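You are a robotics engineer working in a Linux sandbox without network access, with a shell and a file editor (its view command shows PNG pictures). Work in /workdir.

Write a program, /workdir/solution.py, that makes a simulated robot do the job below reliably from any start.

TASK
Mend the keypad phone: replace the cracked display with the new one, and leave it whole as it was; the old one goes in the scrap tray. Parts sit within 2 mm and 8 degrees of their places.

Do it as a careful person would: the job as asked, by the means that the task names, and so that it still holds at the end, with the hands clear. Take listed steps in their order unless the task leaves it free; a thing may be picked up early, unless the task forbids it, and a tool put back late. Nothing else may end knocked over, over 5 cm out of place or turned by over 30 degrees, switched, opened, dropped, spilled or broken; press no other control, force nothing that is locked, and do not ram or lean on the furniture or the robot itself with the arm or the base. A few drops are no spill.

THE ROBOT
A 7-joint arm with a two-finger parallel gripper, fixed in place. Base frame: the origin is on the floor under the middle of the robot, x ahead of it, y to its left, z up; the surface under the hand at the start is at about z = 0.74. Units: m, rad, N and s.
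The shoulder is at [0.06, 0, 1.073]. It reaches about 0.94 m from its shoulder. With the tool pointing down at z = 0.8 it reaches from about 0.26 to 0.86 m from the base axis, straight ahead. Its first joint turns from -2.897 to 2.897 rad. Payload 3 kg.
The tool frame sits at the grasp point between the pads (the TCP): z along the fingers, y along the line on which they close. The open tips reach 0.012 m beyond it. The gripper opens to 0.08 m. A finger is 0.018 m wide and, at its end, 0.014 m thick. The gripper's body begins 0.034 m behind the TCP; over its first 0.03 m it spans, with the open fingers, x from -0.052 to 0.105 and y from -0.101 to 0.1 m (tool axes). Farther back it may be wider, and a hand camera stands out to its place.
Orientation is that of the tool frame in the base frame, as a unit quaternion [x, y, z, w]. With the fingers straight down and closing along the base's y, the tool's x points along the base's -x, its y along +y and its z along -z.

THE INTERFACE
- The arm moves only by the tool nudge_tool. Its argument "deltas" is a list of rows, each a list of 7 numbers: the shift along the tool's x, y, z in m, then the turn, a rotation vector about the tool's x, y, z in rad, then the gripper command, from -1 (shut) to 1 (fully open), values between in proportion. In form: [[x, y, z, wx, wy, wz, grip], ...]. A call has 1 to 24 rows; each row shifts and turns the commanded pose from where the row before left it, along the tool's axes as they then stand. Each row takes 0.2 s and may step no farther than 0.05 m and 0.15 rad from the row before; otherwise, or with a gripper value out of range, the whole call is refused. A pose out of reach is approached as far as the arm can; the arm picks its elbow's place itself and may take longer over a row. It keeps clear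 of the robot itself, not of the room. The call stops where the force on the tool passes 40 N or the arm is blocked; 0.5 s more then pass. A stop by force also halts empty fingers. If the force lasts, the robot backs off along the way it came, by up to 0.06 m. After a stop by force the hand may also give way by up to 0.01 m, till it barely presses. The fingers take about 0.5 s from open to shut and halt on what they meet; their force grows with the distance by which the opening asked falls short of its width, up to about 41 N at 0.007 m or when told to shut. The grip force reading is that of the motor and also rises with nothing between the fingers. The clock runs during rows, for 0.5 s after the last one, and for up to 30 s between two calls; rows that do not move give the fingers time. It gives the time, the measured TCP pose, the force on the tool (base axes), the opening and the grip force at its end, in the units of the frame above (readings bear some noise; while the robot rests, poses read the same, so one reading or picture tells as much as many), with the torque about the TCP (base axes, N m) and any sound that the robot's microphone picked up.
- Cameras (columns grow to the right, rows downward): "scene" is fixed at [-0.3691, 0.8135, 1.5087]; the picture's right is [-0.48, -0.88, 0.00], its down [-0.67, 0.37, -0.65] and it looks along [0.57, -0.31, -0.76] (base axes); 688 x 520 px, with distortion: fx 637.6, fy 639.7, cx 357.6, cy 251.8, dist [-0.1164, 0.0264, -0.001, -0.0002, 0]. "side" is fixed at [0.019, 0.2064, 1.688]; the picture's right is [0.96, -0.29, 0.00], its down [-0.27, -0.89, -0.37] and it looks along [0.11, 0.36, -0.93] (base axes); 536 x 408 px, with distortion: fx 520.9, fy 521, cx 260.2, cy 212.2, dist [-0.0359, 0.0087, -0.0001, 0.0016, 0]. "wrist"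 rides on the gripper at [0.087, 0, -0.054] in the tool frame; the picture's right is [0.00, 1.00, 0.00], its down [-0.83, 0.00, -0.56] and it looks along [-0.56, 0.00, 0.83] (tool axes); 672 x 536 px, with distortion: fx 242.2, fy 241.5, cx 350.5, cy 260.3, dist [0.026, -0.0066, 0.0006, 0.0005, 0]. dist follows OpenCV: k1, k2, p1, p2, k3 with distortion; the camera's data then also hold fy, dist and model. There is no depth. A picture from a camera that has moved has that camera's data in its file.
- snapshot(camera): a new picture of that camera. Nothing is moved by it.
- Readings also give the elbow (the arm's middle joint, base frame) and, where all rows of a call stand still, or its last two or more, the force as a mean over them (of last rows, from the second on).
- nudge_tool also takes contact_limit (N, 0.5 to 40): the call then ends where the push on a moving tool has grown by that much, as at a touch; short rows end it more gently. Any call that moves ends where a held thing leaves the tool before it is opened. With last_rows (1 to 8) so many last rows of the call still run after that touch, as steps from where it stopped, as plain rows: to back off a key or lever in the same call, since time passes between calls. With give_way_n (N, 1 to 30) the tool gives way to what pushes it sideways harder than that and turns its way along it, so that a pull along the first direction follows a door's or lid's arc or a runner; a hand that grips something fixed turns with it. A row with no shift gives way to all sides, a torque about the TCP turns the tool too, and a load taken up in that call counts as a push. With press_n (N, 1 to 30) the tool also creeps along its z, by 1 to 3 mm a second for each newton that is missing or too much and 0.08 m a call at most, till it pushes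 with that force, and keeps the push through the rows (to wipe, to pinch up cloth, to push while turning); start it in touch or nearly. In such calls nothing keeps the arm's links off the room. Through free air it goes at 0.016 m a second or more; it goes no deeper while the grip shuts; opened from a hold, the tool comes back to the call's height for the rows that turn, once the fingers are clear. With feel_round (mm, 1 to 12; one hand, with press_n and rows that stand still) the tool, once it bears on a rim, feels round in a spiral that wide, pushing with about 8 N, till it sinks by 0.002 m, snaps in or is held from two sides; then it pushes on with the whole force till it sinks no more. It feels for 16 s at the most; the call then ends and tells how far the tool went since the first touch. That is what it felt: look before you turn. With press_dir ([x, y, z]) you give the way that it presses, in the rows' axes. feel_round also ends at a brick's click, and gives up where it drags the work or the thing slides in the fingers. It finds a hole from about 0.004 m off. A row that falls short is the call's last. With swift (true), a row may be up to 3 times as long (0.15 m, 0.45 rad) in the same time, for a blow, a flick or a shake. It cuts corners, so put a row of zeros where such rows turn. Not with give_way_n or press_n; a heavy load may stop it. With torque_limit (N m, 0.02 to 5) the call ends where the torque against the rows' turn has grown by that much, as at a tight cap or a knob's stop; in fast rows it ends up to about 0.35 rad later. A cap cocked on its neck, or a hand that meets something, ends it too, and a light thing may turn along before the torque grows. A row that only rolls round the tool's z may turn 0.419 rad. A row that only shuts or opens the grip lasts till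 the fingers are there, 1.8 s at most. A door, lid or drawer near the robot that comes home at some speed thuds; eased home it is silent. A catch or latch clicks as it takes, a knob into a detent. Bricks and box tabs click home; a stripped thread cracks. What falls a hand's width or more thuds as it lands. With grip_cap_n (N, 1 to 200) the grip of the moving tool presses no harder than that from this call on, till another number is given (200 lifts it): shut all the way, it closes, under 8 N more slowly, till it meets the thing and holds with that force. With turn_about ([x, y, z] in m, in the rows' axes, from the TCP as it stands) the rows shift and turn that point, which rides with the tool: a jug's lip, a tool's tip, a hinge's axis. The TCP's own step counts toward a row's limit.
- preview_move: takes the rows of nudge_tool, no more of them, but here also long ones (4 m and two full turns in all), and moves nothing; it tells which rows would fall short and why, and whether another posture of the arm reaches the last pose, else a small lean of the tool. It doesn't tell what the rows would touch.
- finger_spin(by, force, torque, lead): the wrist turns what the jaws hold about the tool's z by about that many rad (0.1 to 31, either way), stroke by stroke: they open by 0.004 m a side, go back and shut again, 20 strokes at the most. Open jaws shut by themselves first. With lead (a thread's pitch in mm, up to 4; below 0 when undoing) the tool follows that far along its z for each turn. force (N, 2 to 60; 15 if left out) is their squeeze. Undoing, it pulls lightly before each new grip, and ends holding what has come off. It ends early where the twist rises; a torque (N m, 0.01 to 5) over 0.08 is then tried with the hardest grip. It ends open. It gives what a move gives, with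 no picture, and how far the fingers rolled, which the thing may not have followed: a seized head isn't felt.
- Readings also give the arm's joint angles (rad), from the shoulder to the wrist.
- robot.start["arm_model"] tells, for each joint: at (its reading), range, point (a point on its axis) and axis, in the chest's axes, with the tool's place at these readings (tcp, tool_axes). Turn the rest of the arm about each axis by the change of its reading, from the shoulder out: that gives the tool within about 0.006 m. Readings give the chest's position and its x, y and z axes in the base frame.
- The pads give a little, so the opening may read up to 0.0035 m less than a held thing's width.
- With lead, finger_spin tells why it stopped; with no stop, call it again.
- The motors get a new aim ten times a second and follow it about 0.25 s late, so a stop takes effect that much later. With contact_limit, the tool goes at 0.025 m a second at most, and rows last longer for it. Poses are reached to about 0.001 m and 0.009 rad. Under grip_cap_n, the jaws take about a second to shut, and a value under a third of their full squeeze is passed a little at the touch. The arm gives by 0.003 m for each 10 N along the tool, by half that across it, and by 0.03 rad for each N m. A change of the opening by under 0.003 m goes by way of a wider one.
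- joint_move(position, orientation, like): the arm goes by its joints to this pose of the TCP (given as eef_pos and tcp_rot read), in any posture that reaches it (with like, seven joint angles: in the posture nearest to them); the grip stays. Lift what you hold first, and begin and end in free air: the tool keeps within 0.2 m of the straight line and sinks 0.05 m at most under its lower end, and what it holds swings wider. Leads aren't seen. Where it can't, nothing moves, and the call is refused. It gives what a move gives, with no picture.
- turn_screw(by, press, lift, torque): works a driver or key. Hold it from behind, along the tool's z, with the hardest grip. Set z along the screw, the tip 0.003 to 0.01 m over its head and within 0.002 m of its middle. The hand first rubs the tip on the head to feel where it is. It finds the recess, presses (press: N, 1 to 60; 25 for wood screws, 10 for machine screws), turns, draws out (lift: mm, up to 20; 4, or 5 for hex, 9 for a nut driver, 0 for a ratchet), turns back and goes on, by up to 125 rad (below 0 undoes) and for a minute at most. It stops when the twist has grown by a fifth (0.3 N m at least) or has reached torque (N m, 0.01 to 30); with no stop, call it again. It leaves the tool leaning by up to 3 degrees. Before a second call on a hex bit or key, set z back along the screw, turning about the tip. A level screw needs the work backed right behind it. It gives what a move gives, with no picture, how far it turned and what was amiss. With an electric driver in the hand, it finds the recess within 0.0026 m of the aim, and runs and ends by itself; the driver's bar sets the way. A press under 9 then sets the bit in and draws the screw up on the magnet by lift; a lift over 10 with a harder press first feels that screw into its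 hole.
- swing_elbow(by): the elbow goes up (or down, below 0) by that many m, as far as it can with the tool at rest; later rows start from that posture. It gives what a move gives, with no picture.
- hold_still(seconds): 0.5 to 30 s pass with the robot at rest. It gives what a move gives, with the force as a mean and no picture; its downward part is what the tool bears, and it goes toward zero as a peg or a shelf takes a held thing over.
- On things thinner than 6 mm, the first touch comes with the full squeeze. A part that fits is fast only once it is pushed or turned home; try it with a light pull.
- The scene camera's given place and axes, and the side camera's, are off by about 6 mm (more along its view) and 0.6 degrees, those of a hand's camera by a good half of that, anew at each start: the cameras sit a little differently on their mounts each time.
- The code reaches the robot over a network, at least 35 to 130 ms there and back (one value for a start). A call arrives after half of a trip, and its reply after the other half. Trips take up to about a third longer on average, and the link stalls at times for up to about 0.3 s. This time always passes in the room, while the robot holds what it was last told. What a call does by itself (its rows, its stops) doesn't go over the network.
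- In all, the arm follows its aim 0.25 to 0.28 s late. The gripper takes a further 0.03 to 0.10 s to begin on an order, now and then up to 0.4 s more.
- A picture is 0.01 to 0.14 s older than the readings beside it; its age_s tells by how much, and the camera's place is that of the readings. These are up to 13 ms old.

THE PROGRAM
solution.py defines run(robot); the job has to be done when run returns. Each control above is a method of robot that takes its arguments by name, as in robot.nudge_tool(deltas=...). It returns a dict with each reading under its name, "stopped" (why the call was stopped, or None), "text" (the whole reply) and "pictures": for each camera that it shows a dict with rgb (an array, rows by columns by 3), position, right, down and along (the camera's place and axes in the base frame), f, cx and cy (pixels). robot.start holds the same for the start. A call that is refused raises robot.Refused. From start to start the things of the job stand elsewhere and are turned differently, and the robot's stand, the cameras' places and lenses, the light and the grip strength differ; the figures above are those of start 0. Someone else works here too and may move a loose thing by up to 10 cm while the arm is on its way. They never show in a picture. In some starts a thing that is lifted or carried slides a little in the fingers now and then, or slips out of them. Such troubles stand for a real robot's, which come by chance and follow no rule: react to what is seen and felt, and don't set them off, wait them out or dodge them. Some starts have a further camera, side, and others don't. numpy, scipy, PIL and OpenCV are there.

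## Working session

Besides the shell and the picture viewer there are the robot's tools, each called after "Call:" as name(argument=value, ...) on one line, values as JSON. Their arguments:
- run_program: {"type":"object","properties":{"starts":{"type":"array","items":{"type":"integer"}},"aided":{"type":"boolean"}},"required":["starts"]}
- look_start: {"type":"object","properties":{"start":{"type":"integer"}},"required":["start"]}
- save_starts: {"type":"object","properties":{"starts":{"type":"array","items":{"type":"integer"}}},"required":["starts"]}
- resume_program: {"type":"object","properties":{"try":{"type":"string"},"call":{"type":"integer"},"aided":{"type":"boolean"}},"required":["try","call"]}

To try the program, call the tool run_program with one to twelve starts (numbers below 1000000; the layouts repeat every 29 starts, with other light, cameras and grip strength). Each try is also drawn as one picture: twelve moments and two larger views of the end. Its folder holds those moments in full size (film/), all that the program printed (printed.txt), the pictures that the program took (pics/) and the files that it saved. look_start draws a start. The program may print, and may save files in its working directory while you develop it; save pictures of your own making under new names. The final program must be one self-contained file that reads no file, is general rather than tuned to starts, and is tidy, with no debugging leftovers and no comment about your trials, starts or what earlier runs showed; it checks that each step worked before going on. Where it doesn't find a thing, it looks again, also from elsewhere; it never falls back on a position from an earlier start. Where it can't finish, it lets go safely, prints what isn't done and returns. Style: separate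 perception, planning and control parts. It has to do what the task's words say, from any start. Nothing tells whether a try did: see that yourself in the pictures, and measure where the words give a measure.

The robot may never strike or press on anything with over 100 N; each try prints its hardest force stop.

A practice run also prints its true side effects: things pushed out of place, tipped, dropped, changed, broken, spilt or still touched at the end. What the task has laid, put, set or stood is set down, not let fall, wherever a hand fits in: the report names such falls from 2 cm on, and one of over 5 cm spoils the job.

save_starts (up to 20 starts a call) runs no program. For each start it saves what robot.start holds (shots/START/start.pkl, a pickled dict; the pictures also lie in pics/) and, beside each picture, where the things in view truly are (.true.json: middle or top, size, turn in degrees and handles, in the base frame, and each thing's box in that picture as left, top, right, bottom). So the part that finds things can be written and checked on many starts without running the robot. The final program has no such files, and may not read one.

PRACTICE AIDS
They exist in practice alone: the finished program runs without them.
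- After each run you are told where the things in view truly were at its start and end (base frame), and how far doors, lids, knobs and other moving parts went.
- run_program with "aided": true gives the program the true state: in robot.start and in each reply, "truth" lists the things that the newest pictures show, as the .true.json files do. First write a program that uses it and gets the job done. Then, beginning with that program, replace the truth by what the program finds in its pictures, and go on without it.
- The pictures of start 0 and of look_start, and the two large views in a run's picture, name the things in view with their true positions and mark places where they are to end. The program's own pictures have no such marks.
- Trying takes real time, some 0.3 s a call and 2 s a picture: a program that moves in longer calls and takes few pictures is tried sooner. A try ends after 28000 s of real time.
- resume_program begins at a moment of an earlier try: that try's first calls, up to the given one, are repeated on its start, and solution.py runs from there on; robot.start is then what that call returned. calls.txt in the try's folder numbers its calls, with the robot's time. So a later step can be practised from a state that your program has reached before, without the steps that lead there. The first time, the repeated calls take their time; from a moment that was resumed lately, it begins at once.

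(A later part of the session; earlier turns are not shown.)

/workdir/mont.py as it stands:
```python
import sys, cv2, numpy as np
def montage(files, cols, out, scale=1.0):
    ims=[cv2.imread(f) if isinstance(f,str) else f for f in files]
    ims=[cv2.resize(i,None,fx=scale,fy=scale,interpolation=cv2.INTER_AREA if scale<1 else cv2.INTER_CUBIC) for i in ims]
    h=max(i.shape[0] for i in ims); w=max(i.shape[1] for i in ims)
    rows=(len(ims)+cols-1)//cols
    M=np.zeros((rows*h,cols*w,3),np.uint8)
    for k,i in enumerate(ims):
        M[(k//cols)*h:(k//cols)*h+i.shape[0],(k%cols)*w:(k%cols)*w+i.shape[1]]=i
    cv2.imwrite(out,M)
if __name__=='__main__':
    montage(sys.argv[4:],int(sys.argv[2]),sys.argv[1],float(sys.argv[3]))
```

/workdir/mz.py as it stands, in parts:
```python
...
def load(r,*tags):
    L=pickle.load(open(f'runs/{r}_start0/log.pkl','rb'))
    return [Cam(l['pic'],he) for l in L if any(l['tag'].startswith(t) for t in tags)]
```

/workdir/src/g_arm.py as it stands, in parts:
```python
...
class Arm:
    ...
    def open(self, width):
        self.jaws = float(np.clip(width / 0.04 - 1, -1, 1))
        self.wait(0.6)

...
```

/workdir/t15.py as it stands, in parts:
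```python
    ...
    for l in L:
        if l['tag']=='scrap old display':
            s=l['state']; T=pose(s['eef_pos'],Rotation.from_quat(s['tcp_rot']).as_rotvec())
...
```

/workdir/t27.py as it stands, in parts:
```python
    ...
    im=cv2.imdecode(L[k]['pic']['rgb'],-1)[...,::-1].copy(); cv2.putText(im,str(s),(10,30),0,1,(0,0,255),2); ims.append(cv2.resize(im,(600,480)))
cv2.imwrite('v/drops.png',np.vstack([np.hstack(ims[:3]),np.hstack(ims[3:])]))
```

```bash
cd /workdir && sed -n '152,330p' runs/037_start44/dev.txt | grep -vE "slide|candidates" | cut -c1-200 | head -70; grep -B3 -A22 "DROP set_aside frame" runs/037_start44/dev.txt | cut -c1-220
```

```text
   lay [313.08 367.7  744.95   0.04  -0.06   0.11] miss [ 0.12  1.78 -0.12  0.06 -0.04 -0.04] #382
== install frame #384 t=722.5 pic 74
   locate frame vs guess [-0.04 -0.49 -0.17 -0.38 -0.05 -0.01] m 0.91 s 1.00 [313.   387.01 749.62   0.1    0.38] 
      truth display frame ([0.313, 0.385, 0.748], -180.0, 0, [0.745, 0.75])
   grasp #396 miss [-0.53 -0.4  -0.15  0.32 -0.16 -0.09] [313.4 389.7 758.9] F [0.04, -0.11, -0.04] op 0.0392 18.5   t 744.2
   held frame vs prior [-0.08  0.27 -0.02 -0.28  0.07  0.08] m 0.82 op 0.0392 room 1.66
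   held frame vs prior [-0.04 -0.02  0.01  0.    0.14  0.05] m 0.75 op 0.0392 room 1.60
   tuck 1 False #410
   held frame vs prior [ 0.02  0.31  0.   -0.85  0.13  0.07] m 0.69 op 0.0392 room 1.44
   tuck -1 False #424
The frame: it does not go into its seat; trying again.
== recover frame #426 t=803.4 pic 79
   lay [313.78 368.4  745.13   0.01   0.01   0.04] miss [-0.59  1.03 -0.28 -0.01 -0.01  0.03] #432
== install frame #434 t=818.1 pic 79
   locate frame vs guess [-0.05 -0.52 -0.2  -0.47  0.05 -0.18] m 0.90 s 1.00 [313.72 387.69 749.8   -0.14   0.48] 
      truth display frame ([0.314, 0.386, 0.748], 180.0, 0, [0.745, 0.75])
   grasp #448 miss [-0.18  0.12  0.15 -0.16  0.    0.5 ] [313.6 390.1 758.6] F [-0.28, -0.09, -0.02] op 0.0388 18.7   t 841.7
   held frame vs prior [-0.03  0.94  0.02  0.13 -0.73  0.18] m 0.87 op 0.0388 room 1.11
   held frame vs prior [-0.03 -0.57  0.44 -0.16 -0.6  -0.07] m 0.81 op 0.0388 room 0.48
   tuck 1 False #464
   held frame vs prior [ 0.04  0.17  0.01 -0.81 -0.05  0.02] m 0.76 op 0.0388 room 0.34
   tuck -1 False #483
The frame: it does not go into its seat; trying again.
== recover frame #485 t=908.5 pic 84
   lay [313.56 367.69 763.53  -0.26   0.16   0.13] miss [ -0.21   1.7  -18.54  -0.16   0.27  -0.05] #490
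== install frame #492 t=919.5 pic 84
   locate frame vs guess [-3.08  7.56 -0.52 -3.05 -0.03 -0.86] m 0.36 s 1.00 [310.38 395.28 767.7   -0.73   3.05] 
      truth display frame ([0.313, 0.408, 0.748], 180.0, 0, [0.745, 0.75])
   locate frame vs guess [ 0.15  0.36  0.08 -1.39 -0.56 -0.22] m 0.98 s 1.00 [313.17 413.47 749.56 179.46   1.12] 
      truth display frame ([0.313, 0.408, 0.748], 180.0, 0, [0.745, 0.75])
The frame: something is in the way of the fingers; trying again.
== recover frame #503 t=944.0 pic 88
== install frame #505 t=946.7 pic 88
   locate frame vs guess [ 0.04  0.06 -0.05  0.21  0.   -0.03] m 0.99 s 1.00 [313.13 413.43 749.49 179.43   0.96] 
      truth display frame ([0.313, 0.408, 0.748], 180.0, 0, [0.745, 0.75])
   grip 0.0027 part [313.37 433.2  744.85   0.     0.   179.62] tool [313.37 433.05 759.4    0.     0.    89.62]
   grasp #518 miss [ 0.33 -0.25 -0.7   0.11 -0.23 -0.15] [313.7 433.3 760.1] F [-0.26, -0.2, 2.54] op 0.0016 21.2   t 972.9
   lay [314.86 368.31 744.65   0.23  -0.11   0.23] miss [ 0.    0.44  0.2  -0.23 -0.11 -0.16] #526
== install frame #526 t=992.4 pic 90
   locate frame vs guess [-0.34  2.38  0.01 -0.8   0.07  0.08] m 1.00 s 1.00 [314.44 390.53 749.5    0.31   0.8 ] 
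      truth display frame ([0.314, 0.396, 0.748], 0.0, 0, [0.745, 0.75])
   grasp #538 miss [ 0.7  -0.15 -0.35 -0.    0.   -0.21] [314.6 392.  759.1] F [0.17, 0.02, 0.04] op 0.0389 19.1   t 1015.2
   held frame vs prior [-0.19  0.81  0.01 -0.09  0.8  -0.09] m 0.89 op 0.0389 room 1.61
   held frame vs prior [ 0.03 -0.03  0.   -0.05 -0.03  0.02] m 0.84 op 0.0389 room 1.61
      #549 11 {'press_n': 2.5} [469.8 520.4 783.7] F [3.67, 6.35, 2.55] op 0.0389 18.9  snap t 1034.9
   tuck 1 True #550
== install frame #553 t=1042.6 pic 94
   locate frame vs phone [-0.08 -0.15  0.21 -0.9   0.12 -0.04] m 1.00 s 1.00  
      truth display frame ([0.47, 0.525, 0.773], 0.0, 0, [0.77, 0.775])
== install_rider speaker #557 t=1047.9 pic 96
   locate speaker vs guess [-2.45 -0.22  0.75  0.76  0.06 -0.02] m 1.00 s 1.00 [272.41 425.56 757.24   0.06   1.36] 
      truth ear speaker ([0.273, 0.426, 0.755], -180.0, 0, [0.753, 0.757])
   grasp #574 miss [ 0.11  0.3   0.2  -0.08 -0.08  0.15] [272.1 431.5 766.6] F [-0.03, 0.01, -0.16] op 0.0153 7.8   t 1075.5
   held speaker vs prior [-0.06 -0.06  0.    0.35 -0.09  0.04] m 1.00 op 0.0153 room 1.40
   lay [468.95 500.4  770.98   0.11  -0.17  -0.12] miss [-0.8   0.84 -1.24  0.17 -0.11  0.14] #582
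== install_rider speaker #582 t=1089.3 pic 99
   locate speaker vs phone [-0.66  1.29  0.85  1.5  -0.18  0.06] m 1.00 s 1.00  
      truth ear speaker ([0.469, 0.55, 0.775], -180.0, 0, [0.773, 0.777])
   rub #594
   locate speaker vs phone [-0.02  0.28  0.09  1.76 -0.12 -0.29] m 1.00 s 1.00  
      truth ear speaker ([0.47, 0.549, 0.774], 180.0, 0, [0.772, 0.776])
== install keypad #598 t=1117.9 pic 103
   locate keypad vs guess [-0.63 -0.19  0.06  0.05  0.01 -0.76] m 0.98 s 1.00 [273.7  574.45 761.33  -0.88   0.45] 
      truth keypad ([0.274, 0.576, 0.757], -1.0, 0, [0.753, 0.761])
   locate rocker vs guess [-0.33 -0.02 -0.21  1.73 -0.01  0.16] m 1.00 s 1.00 [273.63 591.44 762.72  -0.71   2.02] 
      truth menu rocker ([0.274, 0.592, 0.76], -1.0, 0, [0.758, 0.763])
   grasp #617 miss [ 0.39  0.01 -0.15  0.16 -0.   -0.17] [273.7 575.3 768.2] F [-0.39, 0.01, 0.02] op 0.0389 19.2   t 1146.9
   held keypad vs prior [-0.12  0.19  0.03  0.1   0.14  0.04] m 0.85 op 0.0389 room 1.11
   DROP install keypad #621 [-53.19   1.69  15.73]
The keypad: it slipped in the fingers; trying again.
   grasp #105 miss [-0.63 -0.09  0.05 -0.    0.   -0.05] [470.  522.1 783.7] F [0.22, 0.18, 0.08] op 0.0386 19.0   t 193.1
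      #106 7  [469.7 522.3 790.2] F [0.3, -0.3, 0.6] op 0.0386 19.1  pop t 195.2
   held frame vs prior [-0.08  0.4   0.03 -0.17  0.04  0.01] m 0.95 op 0.0386 room 1.44
   DROP set_aside frame #109 [-93.5  -57.25   3.03]
The frame: it slipped in the fingers; trying again.
== recover frame #109 t=201.6 pic 24
== set_aside frame #114 t=208.1 pic 24
   locate frame vs guess [  6.48  -2.55  -2.94   6.45 -20.15  -2.86] m 0.34 s 1.00 [381.14 437.03 771.16  -2.88  21.15] 
      truth display frame ([0.376, 0.444, 0.748], 0.0, 0, [0.745, 0.75])
   candidates frame [(0.87, [375, 441, 750], -180, 1), (0.57, [375, 436, 757], 179, 5), (0.56, [377, 430, 770], 90, 4), (0.51, [350, 506, 765], 0, 2)]
   locate frame vs guess [-0.23 -0.42  0.33 -2.03  0.13 -0.35] m 0.87 s 1.00 [375.73 441.75 750.13 179.68   0.98] 
      truth display frame ([0.376, 0.444, 0.748], 0.0, 0, [0.745, 0.75])
   grasp #132 miss [-0.45  0.12 -0.2   0.08  0.24 -0.03] [375.4 440.1 759. ] F [-0.05, -0.02, 0.04] op 0.0388 18.9   t 247.2
   lay [314.36 367.57 745.12   0.08  -0.08  -0.16] miss [-0.26 -0.41 -0.3  -0.08  0.08  0.23] #140
== set_aside frame #140 t=267.9 pic 28
   locate frame vs guess [ 0.12  0.44 -0.3  -0.23  0.08  0.09] m 0.87 s 1.00 [314.54 387.81 749.64  -0.07   0.24] 
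      truth display frame ([0.314, 0.386, 0.748], 180.0, 0, [0.745, 0.75])
   locate speaker vs guess [ -0.45  -6.92  -2.24 -21.07   0.48   0.21] m 0.79 s 1.00 [314.16 412.15 748.58   0.16  21.31] 
      truth ear speaker ([0.315, 0.361, 0.749], -180.0, 0, [0.747, 0.751])
   locate speaker vs guess [ 0.05 -6.14 -0.86 -2.57  0.07 -0.2 ] m 0.82 s 1.00 [314.63 411.54 750.24  -0.27   2.81] 
      truth ear speaker ([0.315, 0.361, 0.749], -180.0, 0, [0.747, 0.751])
== set_aside speaker #149 t=289.3 pic 32
   locate speaker vs guess [-0.17 -5.57 -1.37 -3.08  0.01  0.01] m 0.84 s 1.00 [314.32 411.68 750.12  -0.16   3.08] 
      truth ear speaker ([0.315, 0.361, 0.749], -180.0, 0, [0.747, 0.751])
   candidates speaker [(1.0, [314, 361, 752], 0, 3), (0.82, [311, 361, 741], 180, 5), (0.8, [316, 413, 747], -176, 11), (0.71, [317, 407, 760], -180, 16)]
   locate speaker vs guess [ 0.06  0.   -0.16  2.08  0.96 -0.11] m 1.00 s 1.00 [314.48 360.88 751.45  -0.18   1.08] 
```

```bash
cd /workdir && cat > t29.py <<'EOF'
import glob,re,numpy as np,collections
ev=collections.defaultdict(list); n=collections.Counter()
for d in sorted(glob.glob('runs/0[2-3]*')):
    if d<'runs/023' or not glob.glob(d+'/dev.txt'): continue
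    tag=''; bad=False; after=False
    for l in open(d+'/dev.txt'):
        if l.startswith('=='): tag=' '.join(l.split('#')[0].split()[1:]); bad=False
        if l.startswith('   grip'): bad=True
        m=re.match(r'\s+lay \[.*?\] miss \[(.*?)\]',l)
        if m and not bad and not tag.startswith('recover'):
            v=np.array(m.group(1).split(),float); n[tag]+=1; ev[tag].append((d[5:],v[2])); after=True; continue
        m=re.match(r'\s+locate (\w+) vs guess \[(.*?)\] m ([\d.]+)',l)
        if m and after and m.group(1)!='tray':
            after=False; v=np.array(m.group(2).split(),float)
            if np.abs(v[:3]).max()>1.6: print(d[5:],tag,v.round(1),m.group(3))
for k in ev: print(k,n[k],'median %.1f'%np.median([e[1] for e in ev[k]]),[(a,b) for a,b in ev[k] if abs(b-np.median([e[1] for e in ev[k]]))>1.2])
EOF
python t29.py
cat > t30.py <<'EOF'
from dv import *
ims=[]
for s,ks in ((44,(94,)),(51,(44,45)),(47,(31,32)),(49,(-45,))):
    L=pickle.load(open(f'runs/037_start{s}/log.pkl','rb'))
    if s==51: ks=[i for i,l in enumerate(L) if l['tag']=='install frame'][-1:]+[len(L)-1]
    if s==49: ks=[i for i,l in enumerate(L) if l['tag']=='scrap old display'][6:7]
    for k in ks:
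        im=cv2.imdecode(L[k]['pic']['rgb'],-1)[...,::-1].copy(); cv2.putText(im,f'{s} {k}',(10,30),0,1,(0,0,255),2); ims.append(cv2.resize(im,(600,480)))
cv2.imwrite('v/drops.png',np.vstack([np.hstack(ims[:3]),np.hstack(ims[3:])]))
EOF
python t30.py
```

```text
023_start4 set_aside cover [ 0.2 -0.2 -5.4  0.3  0.2 -0.1] 0.96
037_start51 set_aside cover [ 0.1 -0.1 -3.   0.1 -0.  -0.1] 0.94
set_aside cover 43 median -0.2 [('023_start4', np.float64(-5.7)), ('025_start1', np.float64(-2.65)), ('037_start51', np.float64(-3.59))]
set_aside keypad 37 median -0.1 []
set_aside frame 33 median -0.1 []
scrap old display 28 median 0.1 []
install_rider speaker 5 median -1.2 [('025_start1', np.float64(0.31)), ('025_start1', np.float64(0.39))]
install_rider rocker 2 median -1.2 [('025_start1', np.float64(-3.0)), ('025_start1', np.float64(0.64))]
set_aside speaker 3 median 0.5 []
install frame 2 median -0.1 []
```

View /workdir/v/drops.png

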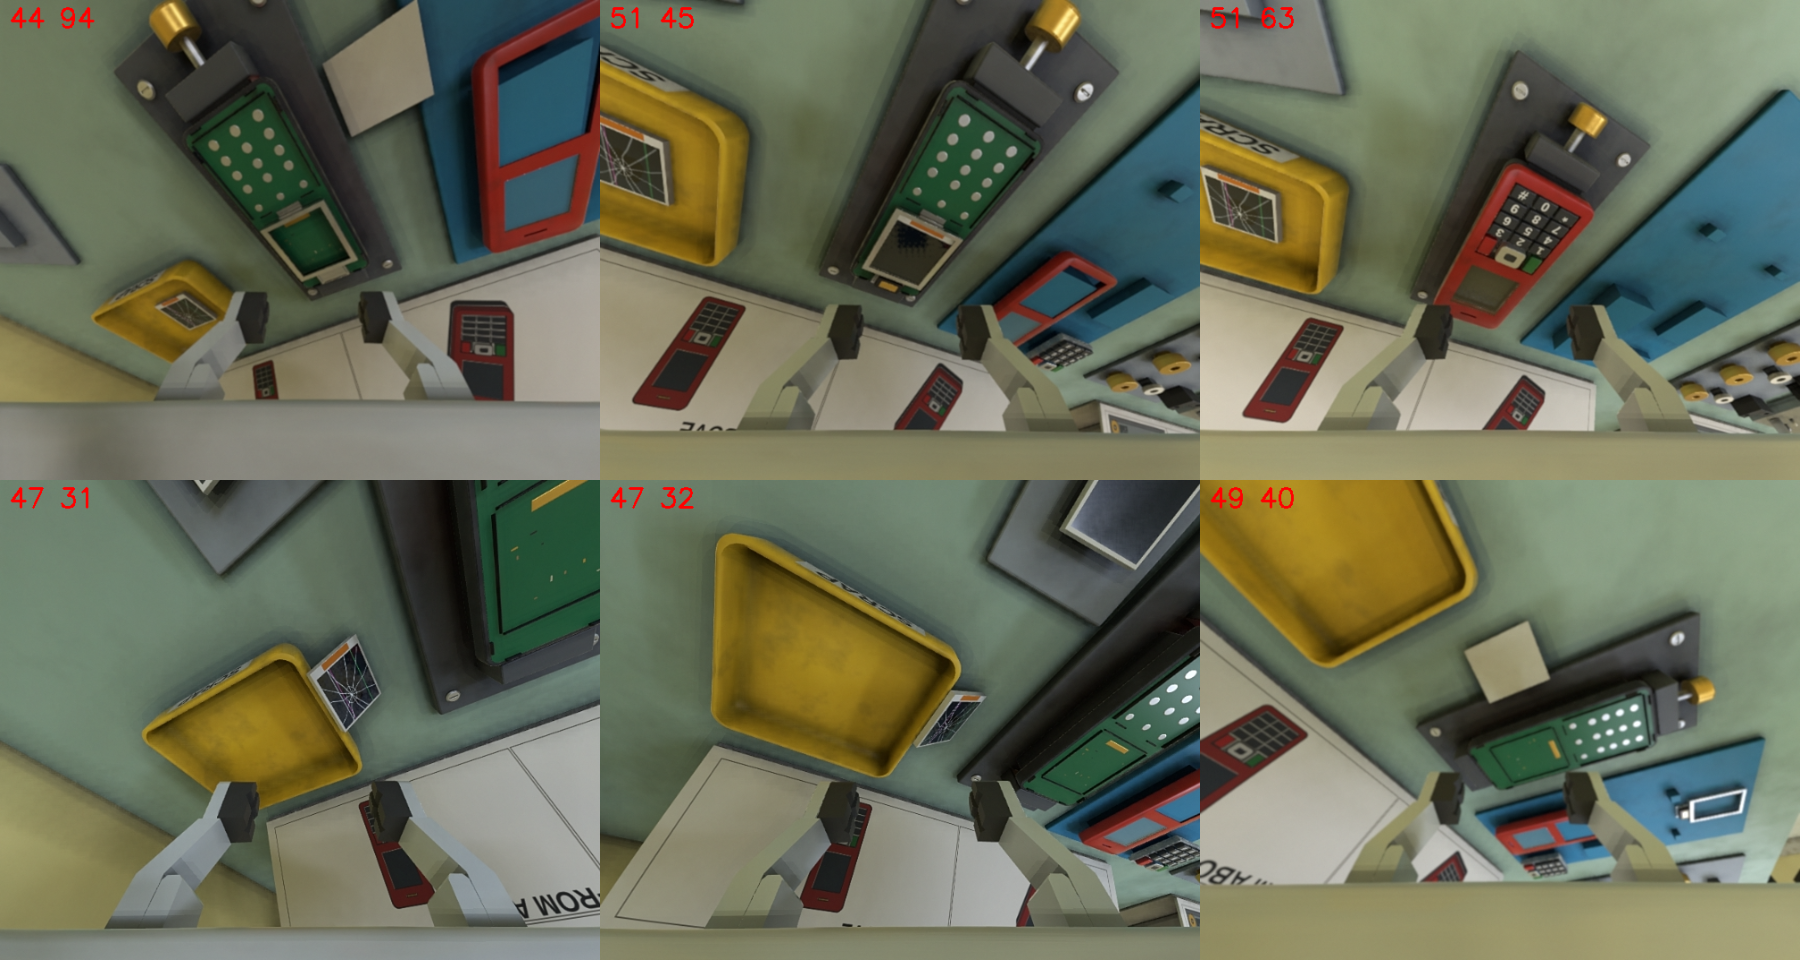

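```bash
cd /workdir && wc -l src/*.py && cat head.txt && cat src/a_geom.py src/b_models.py
```

```text
   76 src/a_geom.py
   62 src/b_models.py
  247 src/c_fit.py
  179 src/d_find.py
  278 src/f_plan.py
  110 src/g_arm.py
  180 src/h_hand.py
  347 src/i_job.py
 1479 total
"""Replaces the cracked display of a keypad phone.

The cover, the keypad and the display frame are laid on the work rest, the old display goes into the
scrap tray, and the phone is built up again round the new one. Every part is found with the hand's
camera before it is taken, seated by feel, and looked at again before the next step begins.
"""
import re
from contextlib import suppress

import cv2
import numpy as np
from scipy.ndimage import gaussian_filter1d
from scipy.spatial.transform import Rotation

MM = 1e-3
DEG = np.pi / 180


# ------------------------------------------------------------------ geometry

def pose(shift=(0, 0, 0), turn=(0, 0, 0)):
    """A 4 x 4 transform from a shift and a rotation vector."""
    T = np.eye(4)
    T[:3, :3] = cv2.Rodrigues(np.array(turn, float))[0]
    T[:3, 3] = shift
    return T


def level(x, y, z, yaw):
    return pose((x, y, z), (0, 0, yaw))


def about(point, turn):
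    """A rotation about a point."""
    return pose(point, turn) @ pose(-np.asarray(point, float))


def inverse(T):
    return np.linalg.inv(T)


def apply(T, points):
    return np.asarray(points) @ T[:3, :3].T + T[:3, 3]


def turn_of(T):
    return Rotation.from_matrix(T[:3, :3]).as_rotvec()


def yaw_of(T):
    return np.arctan2(T[1, 0] - T[0, 1], T[0, 0] + T[1, 1])


def tilt_of(T):
    return np.arccos(np.clip(T[2, 2], -1, 1))


def wrap(angle):
    return (angle + np.pi) % (2 * np.pi) - np.pi


def step_between(A, B):
    """The shift and the turn, in A's axes, that lead from pose A to pose B."""
    D = inverse(A) @ B
    return np.r_[D[:3, 3], turn_of(D)]


def gap(A, B):
    """The distance and the angle between two poses."""
    return np.linalg.norm(step_between(A, B).reshape(2, 3), axis=1)


def blend(A, B, share):
    """The pose that lies this share of the way from A to B."""
    return A @ pose(*np.split(share * step_between(A, B), 2))


def line(A, B, step, turn):
    """Poses after A, up to B, that are no more than this step and this turn apart."""
    shift, spin = gap(A, B)
    count = int(max(1, np.ceil(shift / step), np.ceil(spin / turn)))
    return [blend(A, B, (i + 1) / count) for i in range(count)]


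# -------------------------------------------------- perception: shape models
# Sizes are in mm. The phone's parts are all drawn in the phone's frame (origin
# on the middle of the board, y towards the display), so a part that sits in
# its place has the phone's pose.

BRIGHT, DARK, ANY = (1, 1, 1), (-1, -1, -1), (0, 0, 0)
RED, GREEN, BLUE = (2, -1, -1), (-1, 2, -1), (-1, 0, 1)
YELLOW, ORANGE = (1, 1, -2), (1, -0.2, -1.6)


def edge_points(xy, outward, top, foot, hue):
    """Rows of x, y, top, foot, outward normal, and the hue that the inside has more of."""
    hue = np.array(hue, float) / max(np.linalg.norm(hue), 1e-9)
    n = len(xy)
    return np.c_[xy * MM, np.full(n, top * MM), np.full(n, foot * MM), outward, np.tile(hue, (n, 1))]


def slab(x0, x1, y0, y1, top, foot, hue, corner=1.0, pitch=2.0, sides='NESW', hole=False):
    """The outline of a block (or of a hole), less its corners."""
    rows = []
    xs = np.linspace(x0 + corner, x1 - corner, max(2, round((x1 - x0 - 2 * corner) / pitch) + 1))
    ys = np.linspace(y0 + corner, y1 - corner, max(2, round((y1 - y0 - 2 * corner) / pitch) + 1))
    lines = dict(N=(xs, y1, (0, 1)), S=(xs, y0, (0, -1)), E=(x1, ys, (1, 0)), W=(x0, ys, (-1, 0)))
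    for side in sides:
        x, y, normal = lines[side]
        xy = np.stack(np.broadcast_arrays(x, y), 1)
        rows.append(edge_points(xy, np.tile(normal, (len(xy), 1)) * (-1 if hole else 1), top, foot, hue))
    return np.vstack(rows)


EDGES = dict(
    cover=[
        slab(-25, 25, -58, 58, 7.3, 1.8, RED, corner=8, pitch=3),
        slab(-16.4, 16.4, 4.6, 41.4, 8, 7.4, RED, corner=2, pitch=3, hole=True),
        slab(-18.7, 18.7, -51.2, -4.9, 8, 7.8, RED, corner=2, pitch=3, hole=True)],
    keypad=[
        slab(-17.8, -11.1, -17.3, -5.8, 8.4, 6.5, GREEN, corner=1.5, pitch=1.5, sides='NEW'),
        slab(11.1, 17.8, -17.3, -5.8, 8.4, 6.5, RED, corner=1.5, pitch=1.5, sides='NEW'),
        slab(-17.8, 17.8, -50.2, -19.5, 8.4, 5.3, DARK, corner=2, sides='S'),
        slab(-20, 20, -51.6, -3, 5.2, 0.8, ANY, corner=2, sides='S')],
    rocker=[
        slab(-7.4, 7.4, -17.4, -5.7, 9.9, 9.9, BRIGHT, corner=2.5, pitch=1.5),
        slab(-3.3, 3.3, -13.8, -9.2, 9.9, 9.9, DARK, corner=1, pitch=1)],
    frame=[
        slab(-19.7, 19.7, -1.2, 44.7, 5.2, 5.2, ANY, corner=1.5, sides='ESW'),
        slab(-19.7, -11, -1.2, 44.7, 5.2, 5.2, ANY, corner=1.5, sides='N'),
        slab(11, 19.7, -1.2, 44.7, 5.2, 5.2, ANY, corner=1.5, sides='N'),
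        slab(-16.45, 16.45, 1.5, 41.3, 5.2, 5.2, ANY, corner=1.5, hole=True),
        slab(-7, 7, -5.15, -1.2, 1, 0.8, ANY, sides='S', pitch=1)],
    speaker=[
        slab(-5.7, 5.7, 46.8, 52.1, 6.4, 6.4, (1.3, 1, 0.2), pitch=1)],
    display=[
        slab(-18, 18, 0.5, 42.5, 4.2, 0.3, ANY, corner=1.5, pitch=3),
        slab(-16.3, 16.3, 5.4, 41, 4.2, 4.2, DARK, corner=1.5),
        slab(-9.9, 9.9, 1.1, 4.1, 4.2, 4.2, ORANGE, pitch=1.5)],
    rest=[
        slab(-75, 75, -130, 130, 4, 4, BLUE, corner=4, pitch=8)],
    tray=[
        slab(-54.7, 54.7, -49.7, 49.7, 22, 3, YELLOW, corner=10, pitch=5)],
)
```

```bash
cd /workdir && cat src/c_fit.py src/d_find.py
```

```text
# ------------------------------------------------ perception: pictures, fits

class Picture:
    """A camera's picture. For the hand's camera, `tool` is the tool's pose and `place` rides on it."""

    def __init__(self, shot, tool=None, mount=None, opening=0.0):
        self.rgb = np.asarray(shot['rgb'], np.float32)
        self.focal = np.array([shot['f'], shot.get('fy', shot['f'])])
        self.middle = np.array([shot['cx'], shot['cy']])
        self.dist = np.array(shot.get('dist', np.zeros(5)), float)
        self.tool, self.mount, self.opening = tool, mount, opening
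        self.given = camera_pose(shot)

    @property
    def place(self):
        return self.given if self.tool is None else self.tool @ self.mount.pose

    def project(self, points, place=None):
        place = self.place if place is None else place
        q = (points - place[:3, 3]) @ place[:3, :3]
        depth = np.maximum(q[..., 2], 1e-4)
        x, y = q[..., 0] / depth, q[..., 1] / depth
        r2 = np.minimum(x * x + y * y, 3.5)
        k1, k2, p1, p2, k3 = self.dist
        k = 1 + r2 * (k1 + r2 * (k2 + r2 * k3))
        u = x * k + 2 * p1 * x * y + p2 * (r2 + 2 * x * x)
        v = y * k + p1 * (r2 + 2 * y * y) + 2 * p2 * x * y
        return np.stack([u, v], -1) * self.focal + self.middle

    def sees(self, points, margin=4):
        """Which points are in the picture and not behind the gripper."""
        uv = self.project(points)
        size = np.array(self.rgb.shape[1::-1])
        seen = np.all((uv > margin) & (uv < size - 1 - margin), -1)
        if self.tool is None:
            return seen
        eye = self.mount.pose[:3, 3]
        ray = apply(inverse(self.tool), points) - eye
        seen &= -ray[..., 0] < BODY_SLOPE * ray[..., 2]
        ray[..., 1] = np.abs(ray[..., 1])
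        ray[np.abs(ray) < 1e-9] = 1e-9
        for low, high in FINGER_BOXES:
            offset = np.array([0, self.opening / 2, 0]) - eye * (1, 0, 1)
            a, b = (low + offset) / ray, (high + offset) / ray
            enter, leave = np.minimum(a, b).max(-1), np.maximum(a, b).min(-1)
            seen &= ~((enter < leave) & (enter < 1))
        return seen

    def slopes(self, blur):
        smooth = cv2.GaussianBlur(self.rgb, (0, 0), blur)
        return cv2.Sobel(smooth, -1, 1, 0) / 8, cv2.Sobel(smooth, -1, 0, 1) / 8


def sample(image, uv):
    uv = uv.astype(np.float32)
    return cv2.remap(image, uv[..., 0], uv[..., 1], cv2.INTER_LINEAR)


BODY_SLOPE = np.tan(70 * DEG)
FINGER_BOXES = np.array([[(-10, -0.5, -12), (10, 15, 12.5)], [(-13, 2, -45), (13, 60, -3)]]) * MM


def camera_pose(shot):
    T = np.eye(4)
    T[:3, :3] = Rotation.from_matrix(np.array([shot['right'], shot['down'], shot['along']]).T).as_matrix()
    T[:3, 3] = shot['position']
    return T


class Mount:
    """The place of the hand's camera on the tool."""

    def __init__(self, start):
        tool = pose(start['eef_pos'], Rotation.from_quat(start['tcp_rot']).as_rotvec())
        self.given = inverse(tool) @ camera_pose(start['pictures']['wrist'])
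        self.pose = self.given.copy()

    def tool_of(self, shot, position):
        """The tool's pose, with the fine orientation that comes with a picture."""
        T = camera_pose(shot) @ inverse(self.given)
        T[:3, 3] = position
        return T


class Body:
    """An edge model at a pose. `slack` is how far the pose may be off: three shifts, three turns."""

    def __init__(self, edges, T, slack):
        self.edges, self.pose, self.slack = edges, T.copy(), np.array(slack, float)
        self.centre = np.r_[(edges[:, :2].min(0) + edges[:, :2].max(0)) / 2, edges[:, 2].mean()]
        self.match = 0.0
        self.seen = 0.0

    @property
    def middle(self):
        return apply(self.pose, self.centre)

    def moved(self, step):
        return self.pose @ pose(step[:3]) @ about(self.centre, step[3:])

    def outline(self, picture, T=None):
        """The visible outline points (own frame), their pixels, outward normals there, and row numbers."""
        T = self.pose if T is None else T
        e = self.edges
        eye = apply(inverse(T), picture.place[:3, 3])
        facing = np.sum((eye[:2] - e[:, :2]) * e[:, 4:6], 1) > 0
        points = np.c_[e[:, :2], np.where(facing, e[:, 3], e[:, 2])]
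        rows = np.flatnonzero(picture.sees(apply(T, points)))
        points = points[rows]
        along = np.c_[-e[rows, 5], e[rows, 4], np.zeros(len(rows))]
        uv = picture.project(apply(T, points))
        tangent = picture.project(apply(T, points + 0.2 * MM * along)) - uv
        tangent /= np.maximum(np.linalg.norm(tangent, axis=1, keepdims=True), 1e-9)
        return points, uv, np.c_[-tangent[:, 1], tangent[:, 0]], rows


def contrast(change, hue):
    """How well an outward change of colour fits an edge whose inside has more of this hue."""
    known = np.any(hue != 0, -1)
    return np.where(known, -np.sum(change * hue, -1), 0.7 * np.linalg.norm(change, axis=-1))


def find_edges(picture, uv, normal, hue, reach):
    """Along each normal, the offset (px) and strength of the best edge within reach."""
    step = 0.5
    s = np.arange(-reach - 2.5, reach + 2.6, step)
    line = uv[:, None] + s[None, :, None] * normal[:, None]
    tangent = np.c_[normal[:, 1], -normal[:, 0]][:, None]
    profile = sum(sample(picture.rgb, line + k * tangent) for k in (-0.8, 0, 0.8)) / 3
    change = gaussian_filter1d(profile, 1.2, axis=1, order=1) / step
    score = contrast(change, hue[:, None])
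    inner = score[:, 1:-1]
    peak = (inner >= score[:, :-2]) & (inner > score[:, 2:]) & (np.abs(s[1:-1]) <= reach)
    liking = np.where(peak, np.sqrt(np.maximum(inner, 0)), 0) * np.exp(-0.5 * (s[1:-1] / reach) ** 2)
    i, k = np.arange(len(uv)), liking.argmax(1) + 1
    a, b, c = score[i, k - 1], score[i, k], score[i, k + 1]
    offset = s[k] + step * 0.5 * (c - a) / np.maximum(2 * b - a - c, 1e-6)
    return np.clip(offset, -reach, reach), np.where(liking.max(1) > 0, b, 0)


def search(body, pictures, shifts, turns=((0, 0, 0),), blur=0.8):
    """Moves the body by the shift and the turn at which most of its edges show."""
    shifts = np.asarray(shifts, float)
    best = (-1, body.pose)
    slopes = [p.slopes(blur) for p in pictures]
    for turn in turns:
        T = body.moved((0, 0, 0, *turn))
        score = np.zeros(len(shifts))
        for picture, (du, dv) in zip(pictures, slopes):
            points, _, normal, rows = body.outline(picture, T)
            if len(rows):
                uv = picture.project(apply(T, points)[None] + (shifts @ body.pose[:3, :3].T)[:, None])
                change = sample(du, uv) * normal[:, :1] + sample(dv, uv) * normal[:, 1:]
                score += np.tanh(np.maximum(contrast(change, body.edges[rows, 6:]), 0) * blur / 15).sum(1)
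        if score.max() > best[0]:
            best = (score.max(), pose(body.pose[:3, :3] @ shifts[score.argmax()]) @ T)
    body.pose = best[1]


def grid(x=0.0, y=0.0, z=0.0, step=0.5 * MM):
    """Shifts that cover plus and minus these ranges."""
    axes = [np.arange(-round(r / step), round(r / step) + 1) * step for r in (x, y, z)]
    return np.stack(np.meshgrid(*axes), -1).reshape(-1, 3)


def fan(axis, span, step):
    """Turns about one axis that cover plus and minus this span."""
    return np.outer(np.arange(-round(span / step), round(span / step) + 1) * step, np.eye(3)[axis])


def cone(span, step):
    """Tilts to all sides that cover this span."""
    return [x + y for x in fan(0, span, step) for y in fan(1, span, step) if np.linalg.norm(x + y) < span + step / 2]


def plan_view(picture, T, x, y, z):
    """The picture as seen from above on the plane z of frame T, and where it shows that plane."""
    points = apply(T, np.stack(np.broadcast_arrays(x[None], y[:, None], z), -1))
    return sample(picture.rgb, picture.project(points)), picture.sees(points)


def printed_edges(pictures, T, x0, x1, y0, y1, z, step=0.15):
    """Edge rows for the bright print on a level face whose pose is known (mm), less what blur adds to it."""
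    x, y = np.arange(x0, x1, step), np.arange(y0, y1, step)
    views = [plan_view(p, T, x * MM, y * MM, z * MM) for p in pictures]
    grey = sum(rgb.mean(2) * seen for rgb, seen in views) / np.maximum(sum(seen for _, seen in views), 1)
    gy, gx = np.gradient(cv2.GaussianBlur(grey, (0, 0), 1.0))
    size = np.hypot(gx, gy)
    unit = 2000 / size.max()
    ridge = cv2.Canny((gx * unit).astype(np.int16), (gy * unit).astype(np.int16), 900, 900, L2gradient=True)
    j, i = np.nonzero(ridge)
    order = np.argsort(-size[j, i])
    keep = order[np.unique(np.c_[j, i][order] // 8, axis=0, return_index=True)[1]]
    j, i = j[keep], i[keep]
    inward = np.c_[gx[j, i], gy[j, i]] / size[j, i, None]
    return edge_points(np.c_[x[i], y[j]] + 0.15 * inward, -inward, z, z, BRIGHT)


def fit(bodies, pictures, reaches=(4, 3, 2, 2), mount_slack=None):
    """Moves the bodies (and, with mount_slack, the camera's mount) till their edges meet the pictures'."""
    mount = pictures[0].mount
    slack = np.concatenate([b.slack for b in bodies] + [np.zeros(6) if mount_slack is None else mount_slack])
    free = np.flatnonzero(slack > 0)
    total = np.zeros(len(slack))
    for reach in reaches:
        marks = []
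        for picture in pictures:
            for index, body in enumerate(bodies):
                points, uv, normal, rows = body.outline(picture)
                if len(rows):
                    offset, strength = find_edges(picture, uv, normal, body.edges[rows, 6:], reach)
                    weight = np.clip((strength - 2.0) / 6.0, 0, 1)
                    marks.append((picture, index, points, uv + offset[:, None] * normal, normal, weight))
        if not marks:
            return

        def misses(x):
            poses = [b.moved(x[6 * i:6 * i + 6]) for i, b in enumerate(bodies)]
            eye = pose(x[-6:-3], x[-3:])
            return np.concatenate([
                np.sum((p.project(apply(poses[i], points), p.place @ eye) - found) * normal, 1)
                for p, i, points, found, normal, _ in marks])

        x = np.zeros(len(slack))
        first = misses(x)
        J = np.stack([(misses(np.eye(len(x))[k] * 1e-5) - first) / 1e-5 for k in free], 1)
        trust = np.concatenate([m[5] for m in marks])
        prior = 1 / slack[free] ** 2
        for scale in np.geomspace(reach, max(0.35, reach / 6), 6):
            w = trust / (1 + ((first + J @ x[free]) / scale) ** 2) ** 2 / EDGE_NOISE ** 2
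            x[free] = -np.linalg.solve(J.T @ (J * w[:, None]) + np.diag(prior), J.T @ (w * first) + prior * total[free])
        total += x
        for i, body in enumerate(bodies):
            body.pose = body.moved(x[6 * i:6 * i + 6])
        if mount_slack is not None:
            mount.pose = mount.pose @ pose(x[-6:-3], x[-3:])
    good = (np.abs(first + J @ x[free]) < 0.8) & (trust > 0.15)
    owner = np.concatenate([np.full(len(m[2]), m[1]) for m in marks])
    for i, body in enumerate(bodies):
        count = np.sum(owner == i)
        body.match = good[owner == i].sum() / max(count, 1)
        body.seen = count / len(body.edges) / len(pictures)


EDGE_NOISE = 1.0


# ------------------------------------------------- perception: finding things

TABLE = 0.74
REST_TOP, PEDESTAL_TOP, TRAY_FLOOR, BOARD_TOP = 0.005, 0.013, 0.004, 0.03
BOARD = TABLE + BOARD_TOP
REST_BESIDE_PHONE = pose((-0.155, -0.015, -BOARD_TOP))
BENCH, NEARBY = ((-0.3, 0.33), (-0.22, 0.14)), ((-0.07, 0.07), (-0.07, 0.07))


def tint(rgb, hue, low, high):
    """From 0 to 1, how much of this hue the pixels have."""
    return np.clip((rgb @ np.float32(hue) / (rgb.sum(-1) + 30) - low) / (high - low), 0, 1)


def find_phone(picture, middle=(0.2, 0.0), span=1.0, step=0.008):
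    """A score up to 1 and the rough pose of a red phone that has the blue work rest on its left."""
    axis = np.arange(-span, span, step)
    maps = []
    for z, hue, low, high in ((TABLE + REST_TOP, BLUE, 0.15, 0.28), (BOARD + 0.007, RED, 0.2, 0.5)):
        rgb, seen = plan_view(picture, pose((*middle, 0)), axis, axis, z)
        maps.append(np.float32(tint(rgb, hue, low, high) * seen))
    reach = np.arange(-round(0.32 / step), round(0.32 / step) + 1) * step
    dx, dy = np.meshgrid(reach, reach)

    def box(x, y, half_x, half_y):
        inside = np.clip((half_x - np.abs(x)) / step + 0.5, 0, 1) * np.clip((half_y - np.abs(y)) / step + 0.5, 0, 1)
        return np.float32(inside / inside.sum())

    best = (0.0, None)
    for yaw in np.arange(-np.pi, np.pi, 5 * DEG):
        x, y = dx * np.cos(yaw) + dy * np.sin(yaw), dy * np.cos(yaw) - dx * np.sin(yaw)
        rest = box(x - REST_BESIDE_PHONE[0, 3], y - REST_BESIDE_PHONE[1, 3], 0.075, 0.13)
        blue, red = (cv2.filter2D(image, -1, kernel, borderType=cv2.BORDER_CONSTANT)
                     for image, kernel in zip(maps, (rest, box(x, y, 0.028, 0.06))))
        score = blue * np.sqrt(np.clip(red / 0.6, 0, 1))
        j, i = np.unravel_index(score.argmax(), score.shape)
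        if score[j, i] > best[0]:
            best = (float(score[j, i]), level(middle[0] + axis[i], middle[1] + axis[j], BOARD, yaw))
    return best


def scan(edges, pictures, T, bounds, count=4):
    """The scores and poses in the plane of frame T, within its bounds, at which a shape's edges show best."""
    centre = (edges[:, :2].min(0) + edges[:, :2].max(0)) / 2
    points = edges[np.unique(np.linspace(0, len(edges) - 1, 70).astype(int))]
    offsets = points[:, :2] - centre
    radius = np.linalg.norm(offsets, axis=1).max()
    step = float(np.clip(radius / 18, 0.8 * MM, 2.5 * MM))
    pad = int(radius / step) + 2
    x, y = (np.arange(low - pad * step, high + pad * step, step) for low, high in bounds)
    hues, kinds = np.unique(np.float32(points[:, 6:]), axis=0, return_inverse=True)
    ways = np.arange(16) * np.pi / 8
    response = np.zeros((len(hues), len(ways), len(y), len(x)), np.float32)
    views = np.zeros((len(y), len(x)), np.float32)
    for picture in pictures:
        rgb, seen = plan_view(picture, T, x, y, np.median(edges[:, 2]))
        rgb = cv2.GaussianBlur(rgb, (0, 0), 0.6)
        gx, gy = cv2.Sobel(rgb, -1, 1, 0) / 8, cv2.Sobel(rgb, -1, 0, 1) / 8
        views += seen
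        for k, way in enumerate(ways):
            across = gx * np.float32(np.cos(way)) + gy * np.float32(np.sin(way))
            along = np.linalg.norm(gy * np.float32(np.cos(way)) - gx * np.float32(np.sin(way)), axis=-1)
            for h, hue in enumerate(hues):
                strength = np.tanh(np.maximum(contrast(across, hue) - 0.5 * along, 0) / 10) * seen
                response[h, k] += cv2.dilate(np.float32(strength), np.ones((2, 2)), anchor=(k // 8, k // 8))
    response /= np.maximum(views, 1.5)
    best = np.zeros((len(y) - 2 * pad, len(x) - 2 * pad), np.float32)
    best_yaw = np.zeros_like(best)
    for yaw in np.linspace(-np.pi, np.pi, 4 * int(radius / step) + 4, endpoint=False):
        cells = np.rint(offsets @ level(0, 0, 0, yaw)[:2, :2].T / step).astype(int) + pad
        bins = np.rint((np.arctan2(points[:, 5], points[:, 4]) + yaw) / ways[1]).astype(int) % len(ways)
        score = np.zeros_like(best)
        for (i, j), h, k in zip(cells, kinds.ravel(), bins):
            score += response[h, k, j:j + best.shape[0], i:i + best.shape[1]]
        best_yaw[score > best] = yaw
        best = np.maximum(best, score)
    found = []
    for _ in range(count):
        j, i = np.unravel_index(best.argmax(), best.shape)
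        found.append((best[j, i], T @ level(x[i + pad], y[j + pad], 0, best_yaw[j, i]) @ pose((*-centre, 0))))
        cv2.circle(best, (int(i), int(j)), max(3, pad // 4), 0, -1)
    return found


def crack_level(pictures, T):
    """How much fine bright line work a display's glass shows."""
    x, y = np.arange(-13, 13, 0.3) * MM, np.arange(9, 38, 0.3) * MM
    levels = []
    for picture in pictures:
        rgb, seen = plan_view(picture, T, x, y, 4.2 * MM)
        grey = rgb.mean(2)
        lines = cv2.morphologyEx(cv2.GaussianBlur(grey, (0, 0), 1), cv2.MORPH_TOPHAT, np.ones((9, 9)))
        if seen.mean() > 0.5:
            levels.append(np.percentile(lines[seen], 90))
    return max(levels, default=0.0)


class Vision:
    """Works out poses from the pictures of the hand's camera."""

    def __init__(self, start):
        self.mount = Mount(start)
        self.shapes = {name: np.vstack(rows) for name, rows in EDGES.items()}
        self.shapes['phone'] = np.vstack([self.shapes['cover'], self.shapes['rocker']])

    def picture(self, camera, shot, reading):
        if camera != 'wrist':
            return Picture(shot)
        return Picture(shot, self.mount.tool_of(shot, reading['eef_pos']), self.mount, reading['opening'])

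    def place_phone(self, picture, rough):
        """The phone's pose to a few mm, from one picture from above; None if it is not there."""
        score, T = find_phone(picture, rough[:2, 3], span=0.4, step=0.005)
        if score < 0.5:
            return None
        phone = Body(self.shapes['phone'], T, (0.005, 0.005, 0.003, 0, 0, 0.05))
        search(phone, [picture], grid(0.012, 0.012, step=MM), fan(2, 6 * DEG, DEG), blur=1.2)
        fit([phone], [picture], reaches=(3, 2, 2))
        return phone.pose if phone.match > 0.5 else None

    def calibrate(self, pictures, rough, height_slack):
        """Fits the camera's mount, the phone and the work rest together; learns the print of the keys."""
        self.mount.pose = self.mount.given.copy()
        phone = Body(self.shapes['phone'], rough, (0.01, 0.01, height_slack, 0.001, 0.001, 0.05))
        rest = Body(self.shapes['rest'], rough @ REST_BESIDE_PHONE, (0.01, 0.01, 0.005, 0.001, 0.001, 0.05))
        fit([phone, rest], pictures, (12, 8, 6, 4, 3, 2, 2), mount_slack=[0.005] * 3 + [0.01] * 3)
        if phone.match < 0.7 or rest.match < 0.4:
            return None
        digits = printed_edges(pictures, phone.pose, -17, 17, -50, -20, 8.7)
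        self.shapes['keypad'] = np.vstack(EDGES['keypad'] + [digits])
        return [level(*body.pose[:3, 3], yaw_of(body.pose)) for body in (phone, rest)]

    def locate(self, shape, pictures, guess):
        """The shape fitted to close pictures, starting near a guess and casting wider while the fit is poor."""
        trials = []
        for shifts, turns, lean in ((grid(1.5 * MM, 2 * MM), fan(2, 0, 1), 0.08),
                                    (grid(6 * MM, 6 * MM, 3 * MM, step=MM), fan(2, 12 * DEG, 3 * DEG), 0.08),
                                    (grid(4 * MM, 4 * MM, 3 * MM, step=MM), cone(20 * DEG, 10 * DEG), 0.3)):
            body = Body(self.shapes[shape], guess, (0.003, 0.003, 0.002, lean, lean, 0.08))
            search(body, pictures, shifts, turns)
            fit([body], pictures, reaches=(3, 2, 2) if lean < 0.1 else (3, 3, 2, 2, 2))
            trials.append(body)
            if body.match > 0.88:
                break
        return max(trials, key=lambda body: body.match)

    def locate_flat(self, shape, pictures, T):
        """The pose refined for a shape that is known to lie level at this height."""
        body = Body(self.shapes[shape], T, (0.001, 0.001, 0, 0, 0, 0.02))
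        fit([body], pictures, reaches=(2, 2))
        return body.pose

    def locate_held(self, shape, picture, hold):
        """The shape fitted between the fingers, where it can only have slid along the pads or turned on them."""
        trials = []
        for shifts, turns, give in ((grid(0, 1.5 * MM), fan(0, 0, 1), 0.15 * MM),
                                    (grid(0, 10 * MM, 4 * MM), fan(0, 21 * DEG, 3 * DEG), 0.6 * MM)):
            body = Body(self.shapes[shape], picture.tool @ hold, (0.0005, 0.002, give, 0.03, 0.03, 0.02))
            search(body, [picture], shifts, turns, blur=0.7)
            fit([body], [picture], reaches=(3, 2, 2))
            trials.append(body)
            if body.match > 0.7:
                break
        return trials[-1] if trials[-1].match > trials[0].match + 0.08 else trials[0]

    def candidates(self, shape, pictures, planes, bounds):
        """Poses in or near these planes at which the shape may lie, the likeliest first."""
        finds = [find for plane in planes for find in scan(self.shapes[shape], pictures, plane, bounds)]
        bodies = []
        for _, T in sorted(finds, key=lambda find: -find[0])[:16]:
            bodies.append(Body(self.shapes[shape], T, (0.005, 0.005, 0.005, 0.2, 0.2, 0.15)))
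            fit(bodies[-1:], pictures, reaches=(5, 4, 3, 2, 2))
        kept = []
        for body in sorted(bodies, key=lambda body: -body.match):
            if body.match > 0.45 and all(np.linalg.norm(body.middle - other.middle) > 0.008 for other in kept):
                kept.append(body)
        return kept
```

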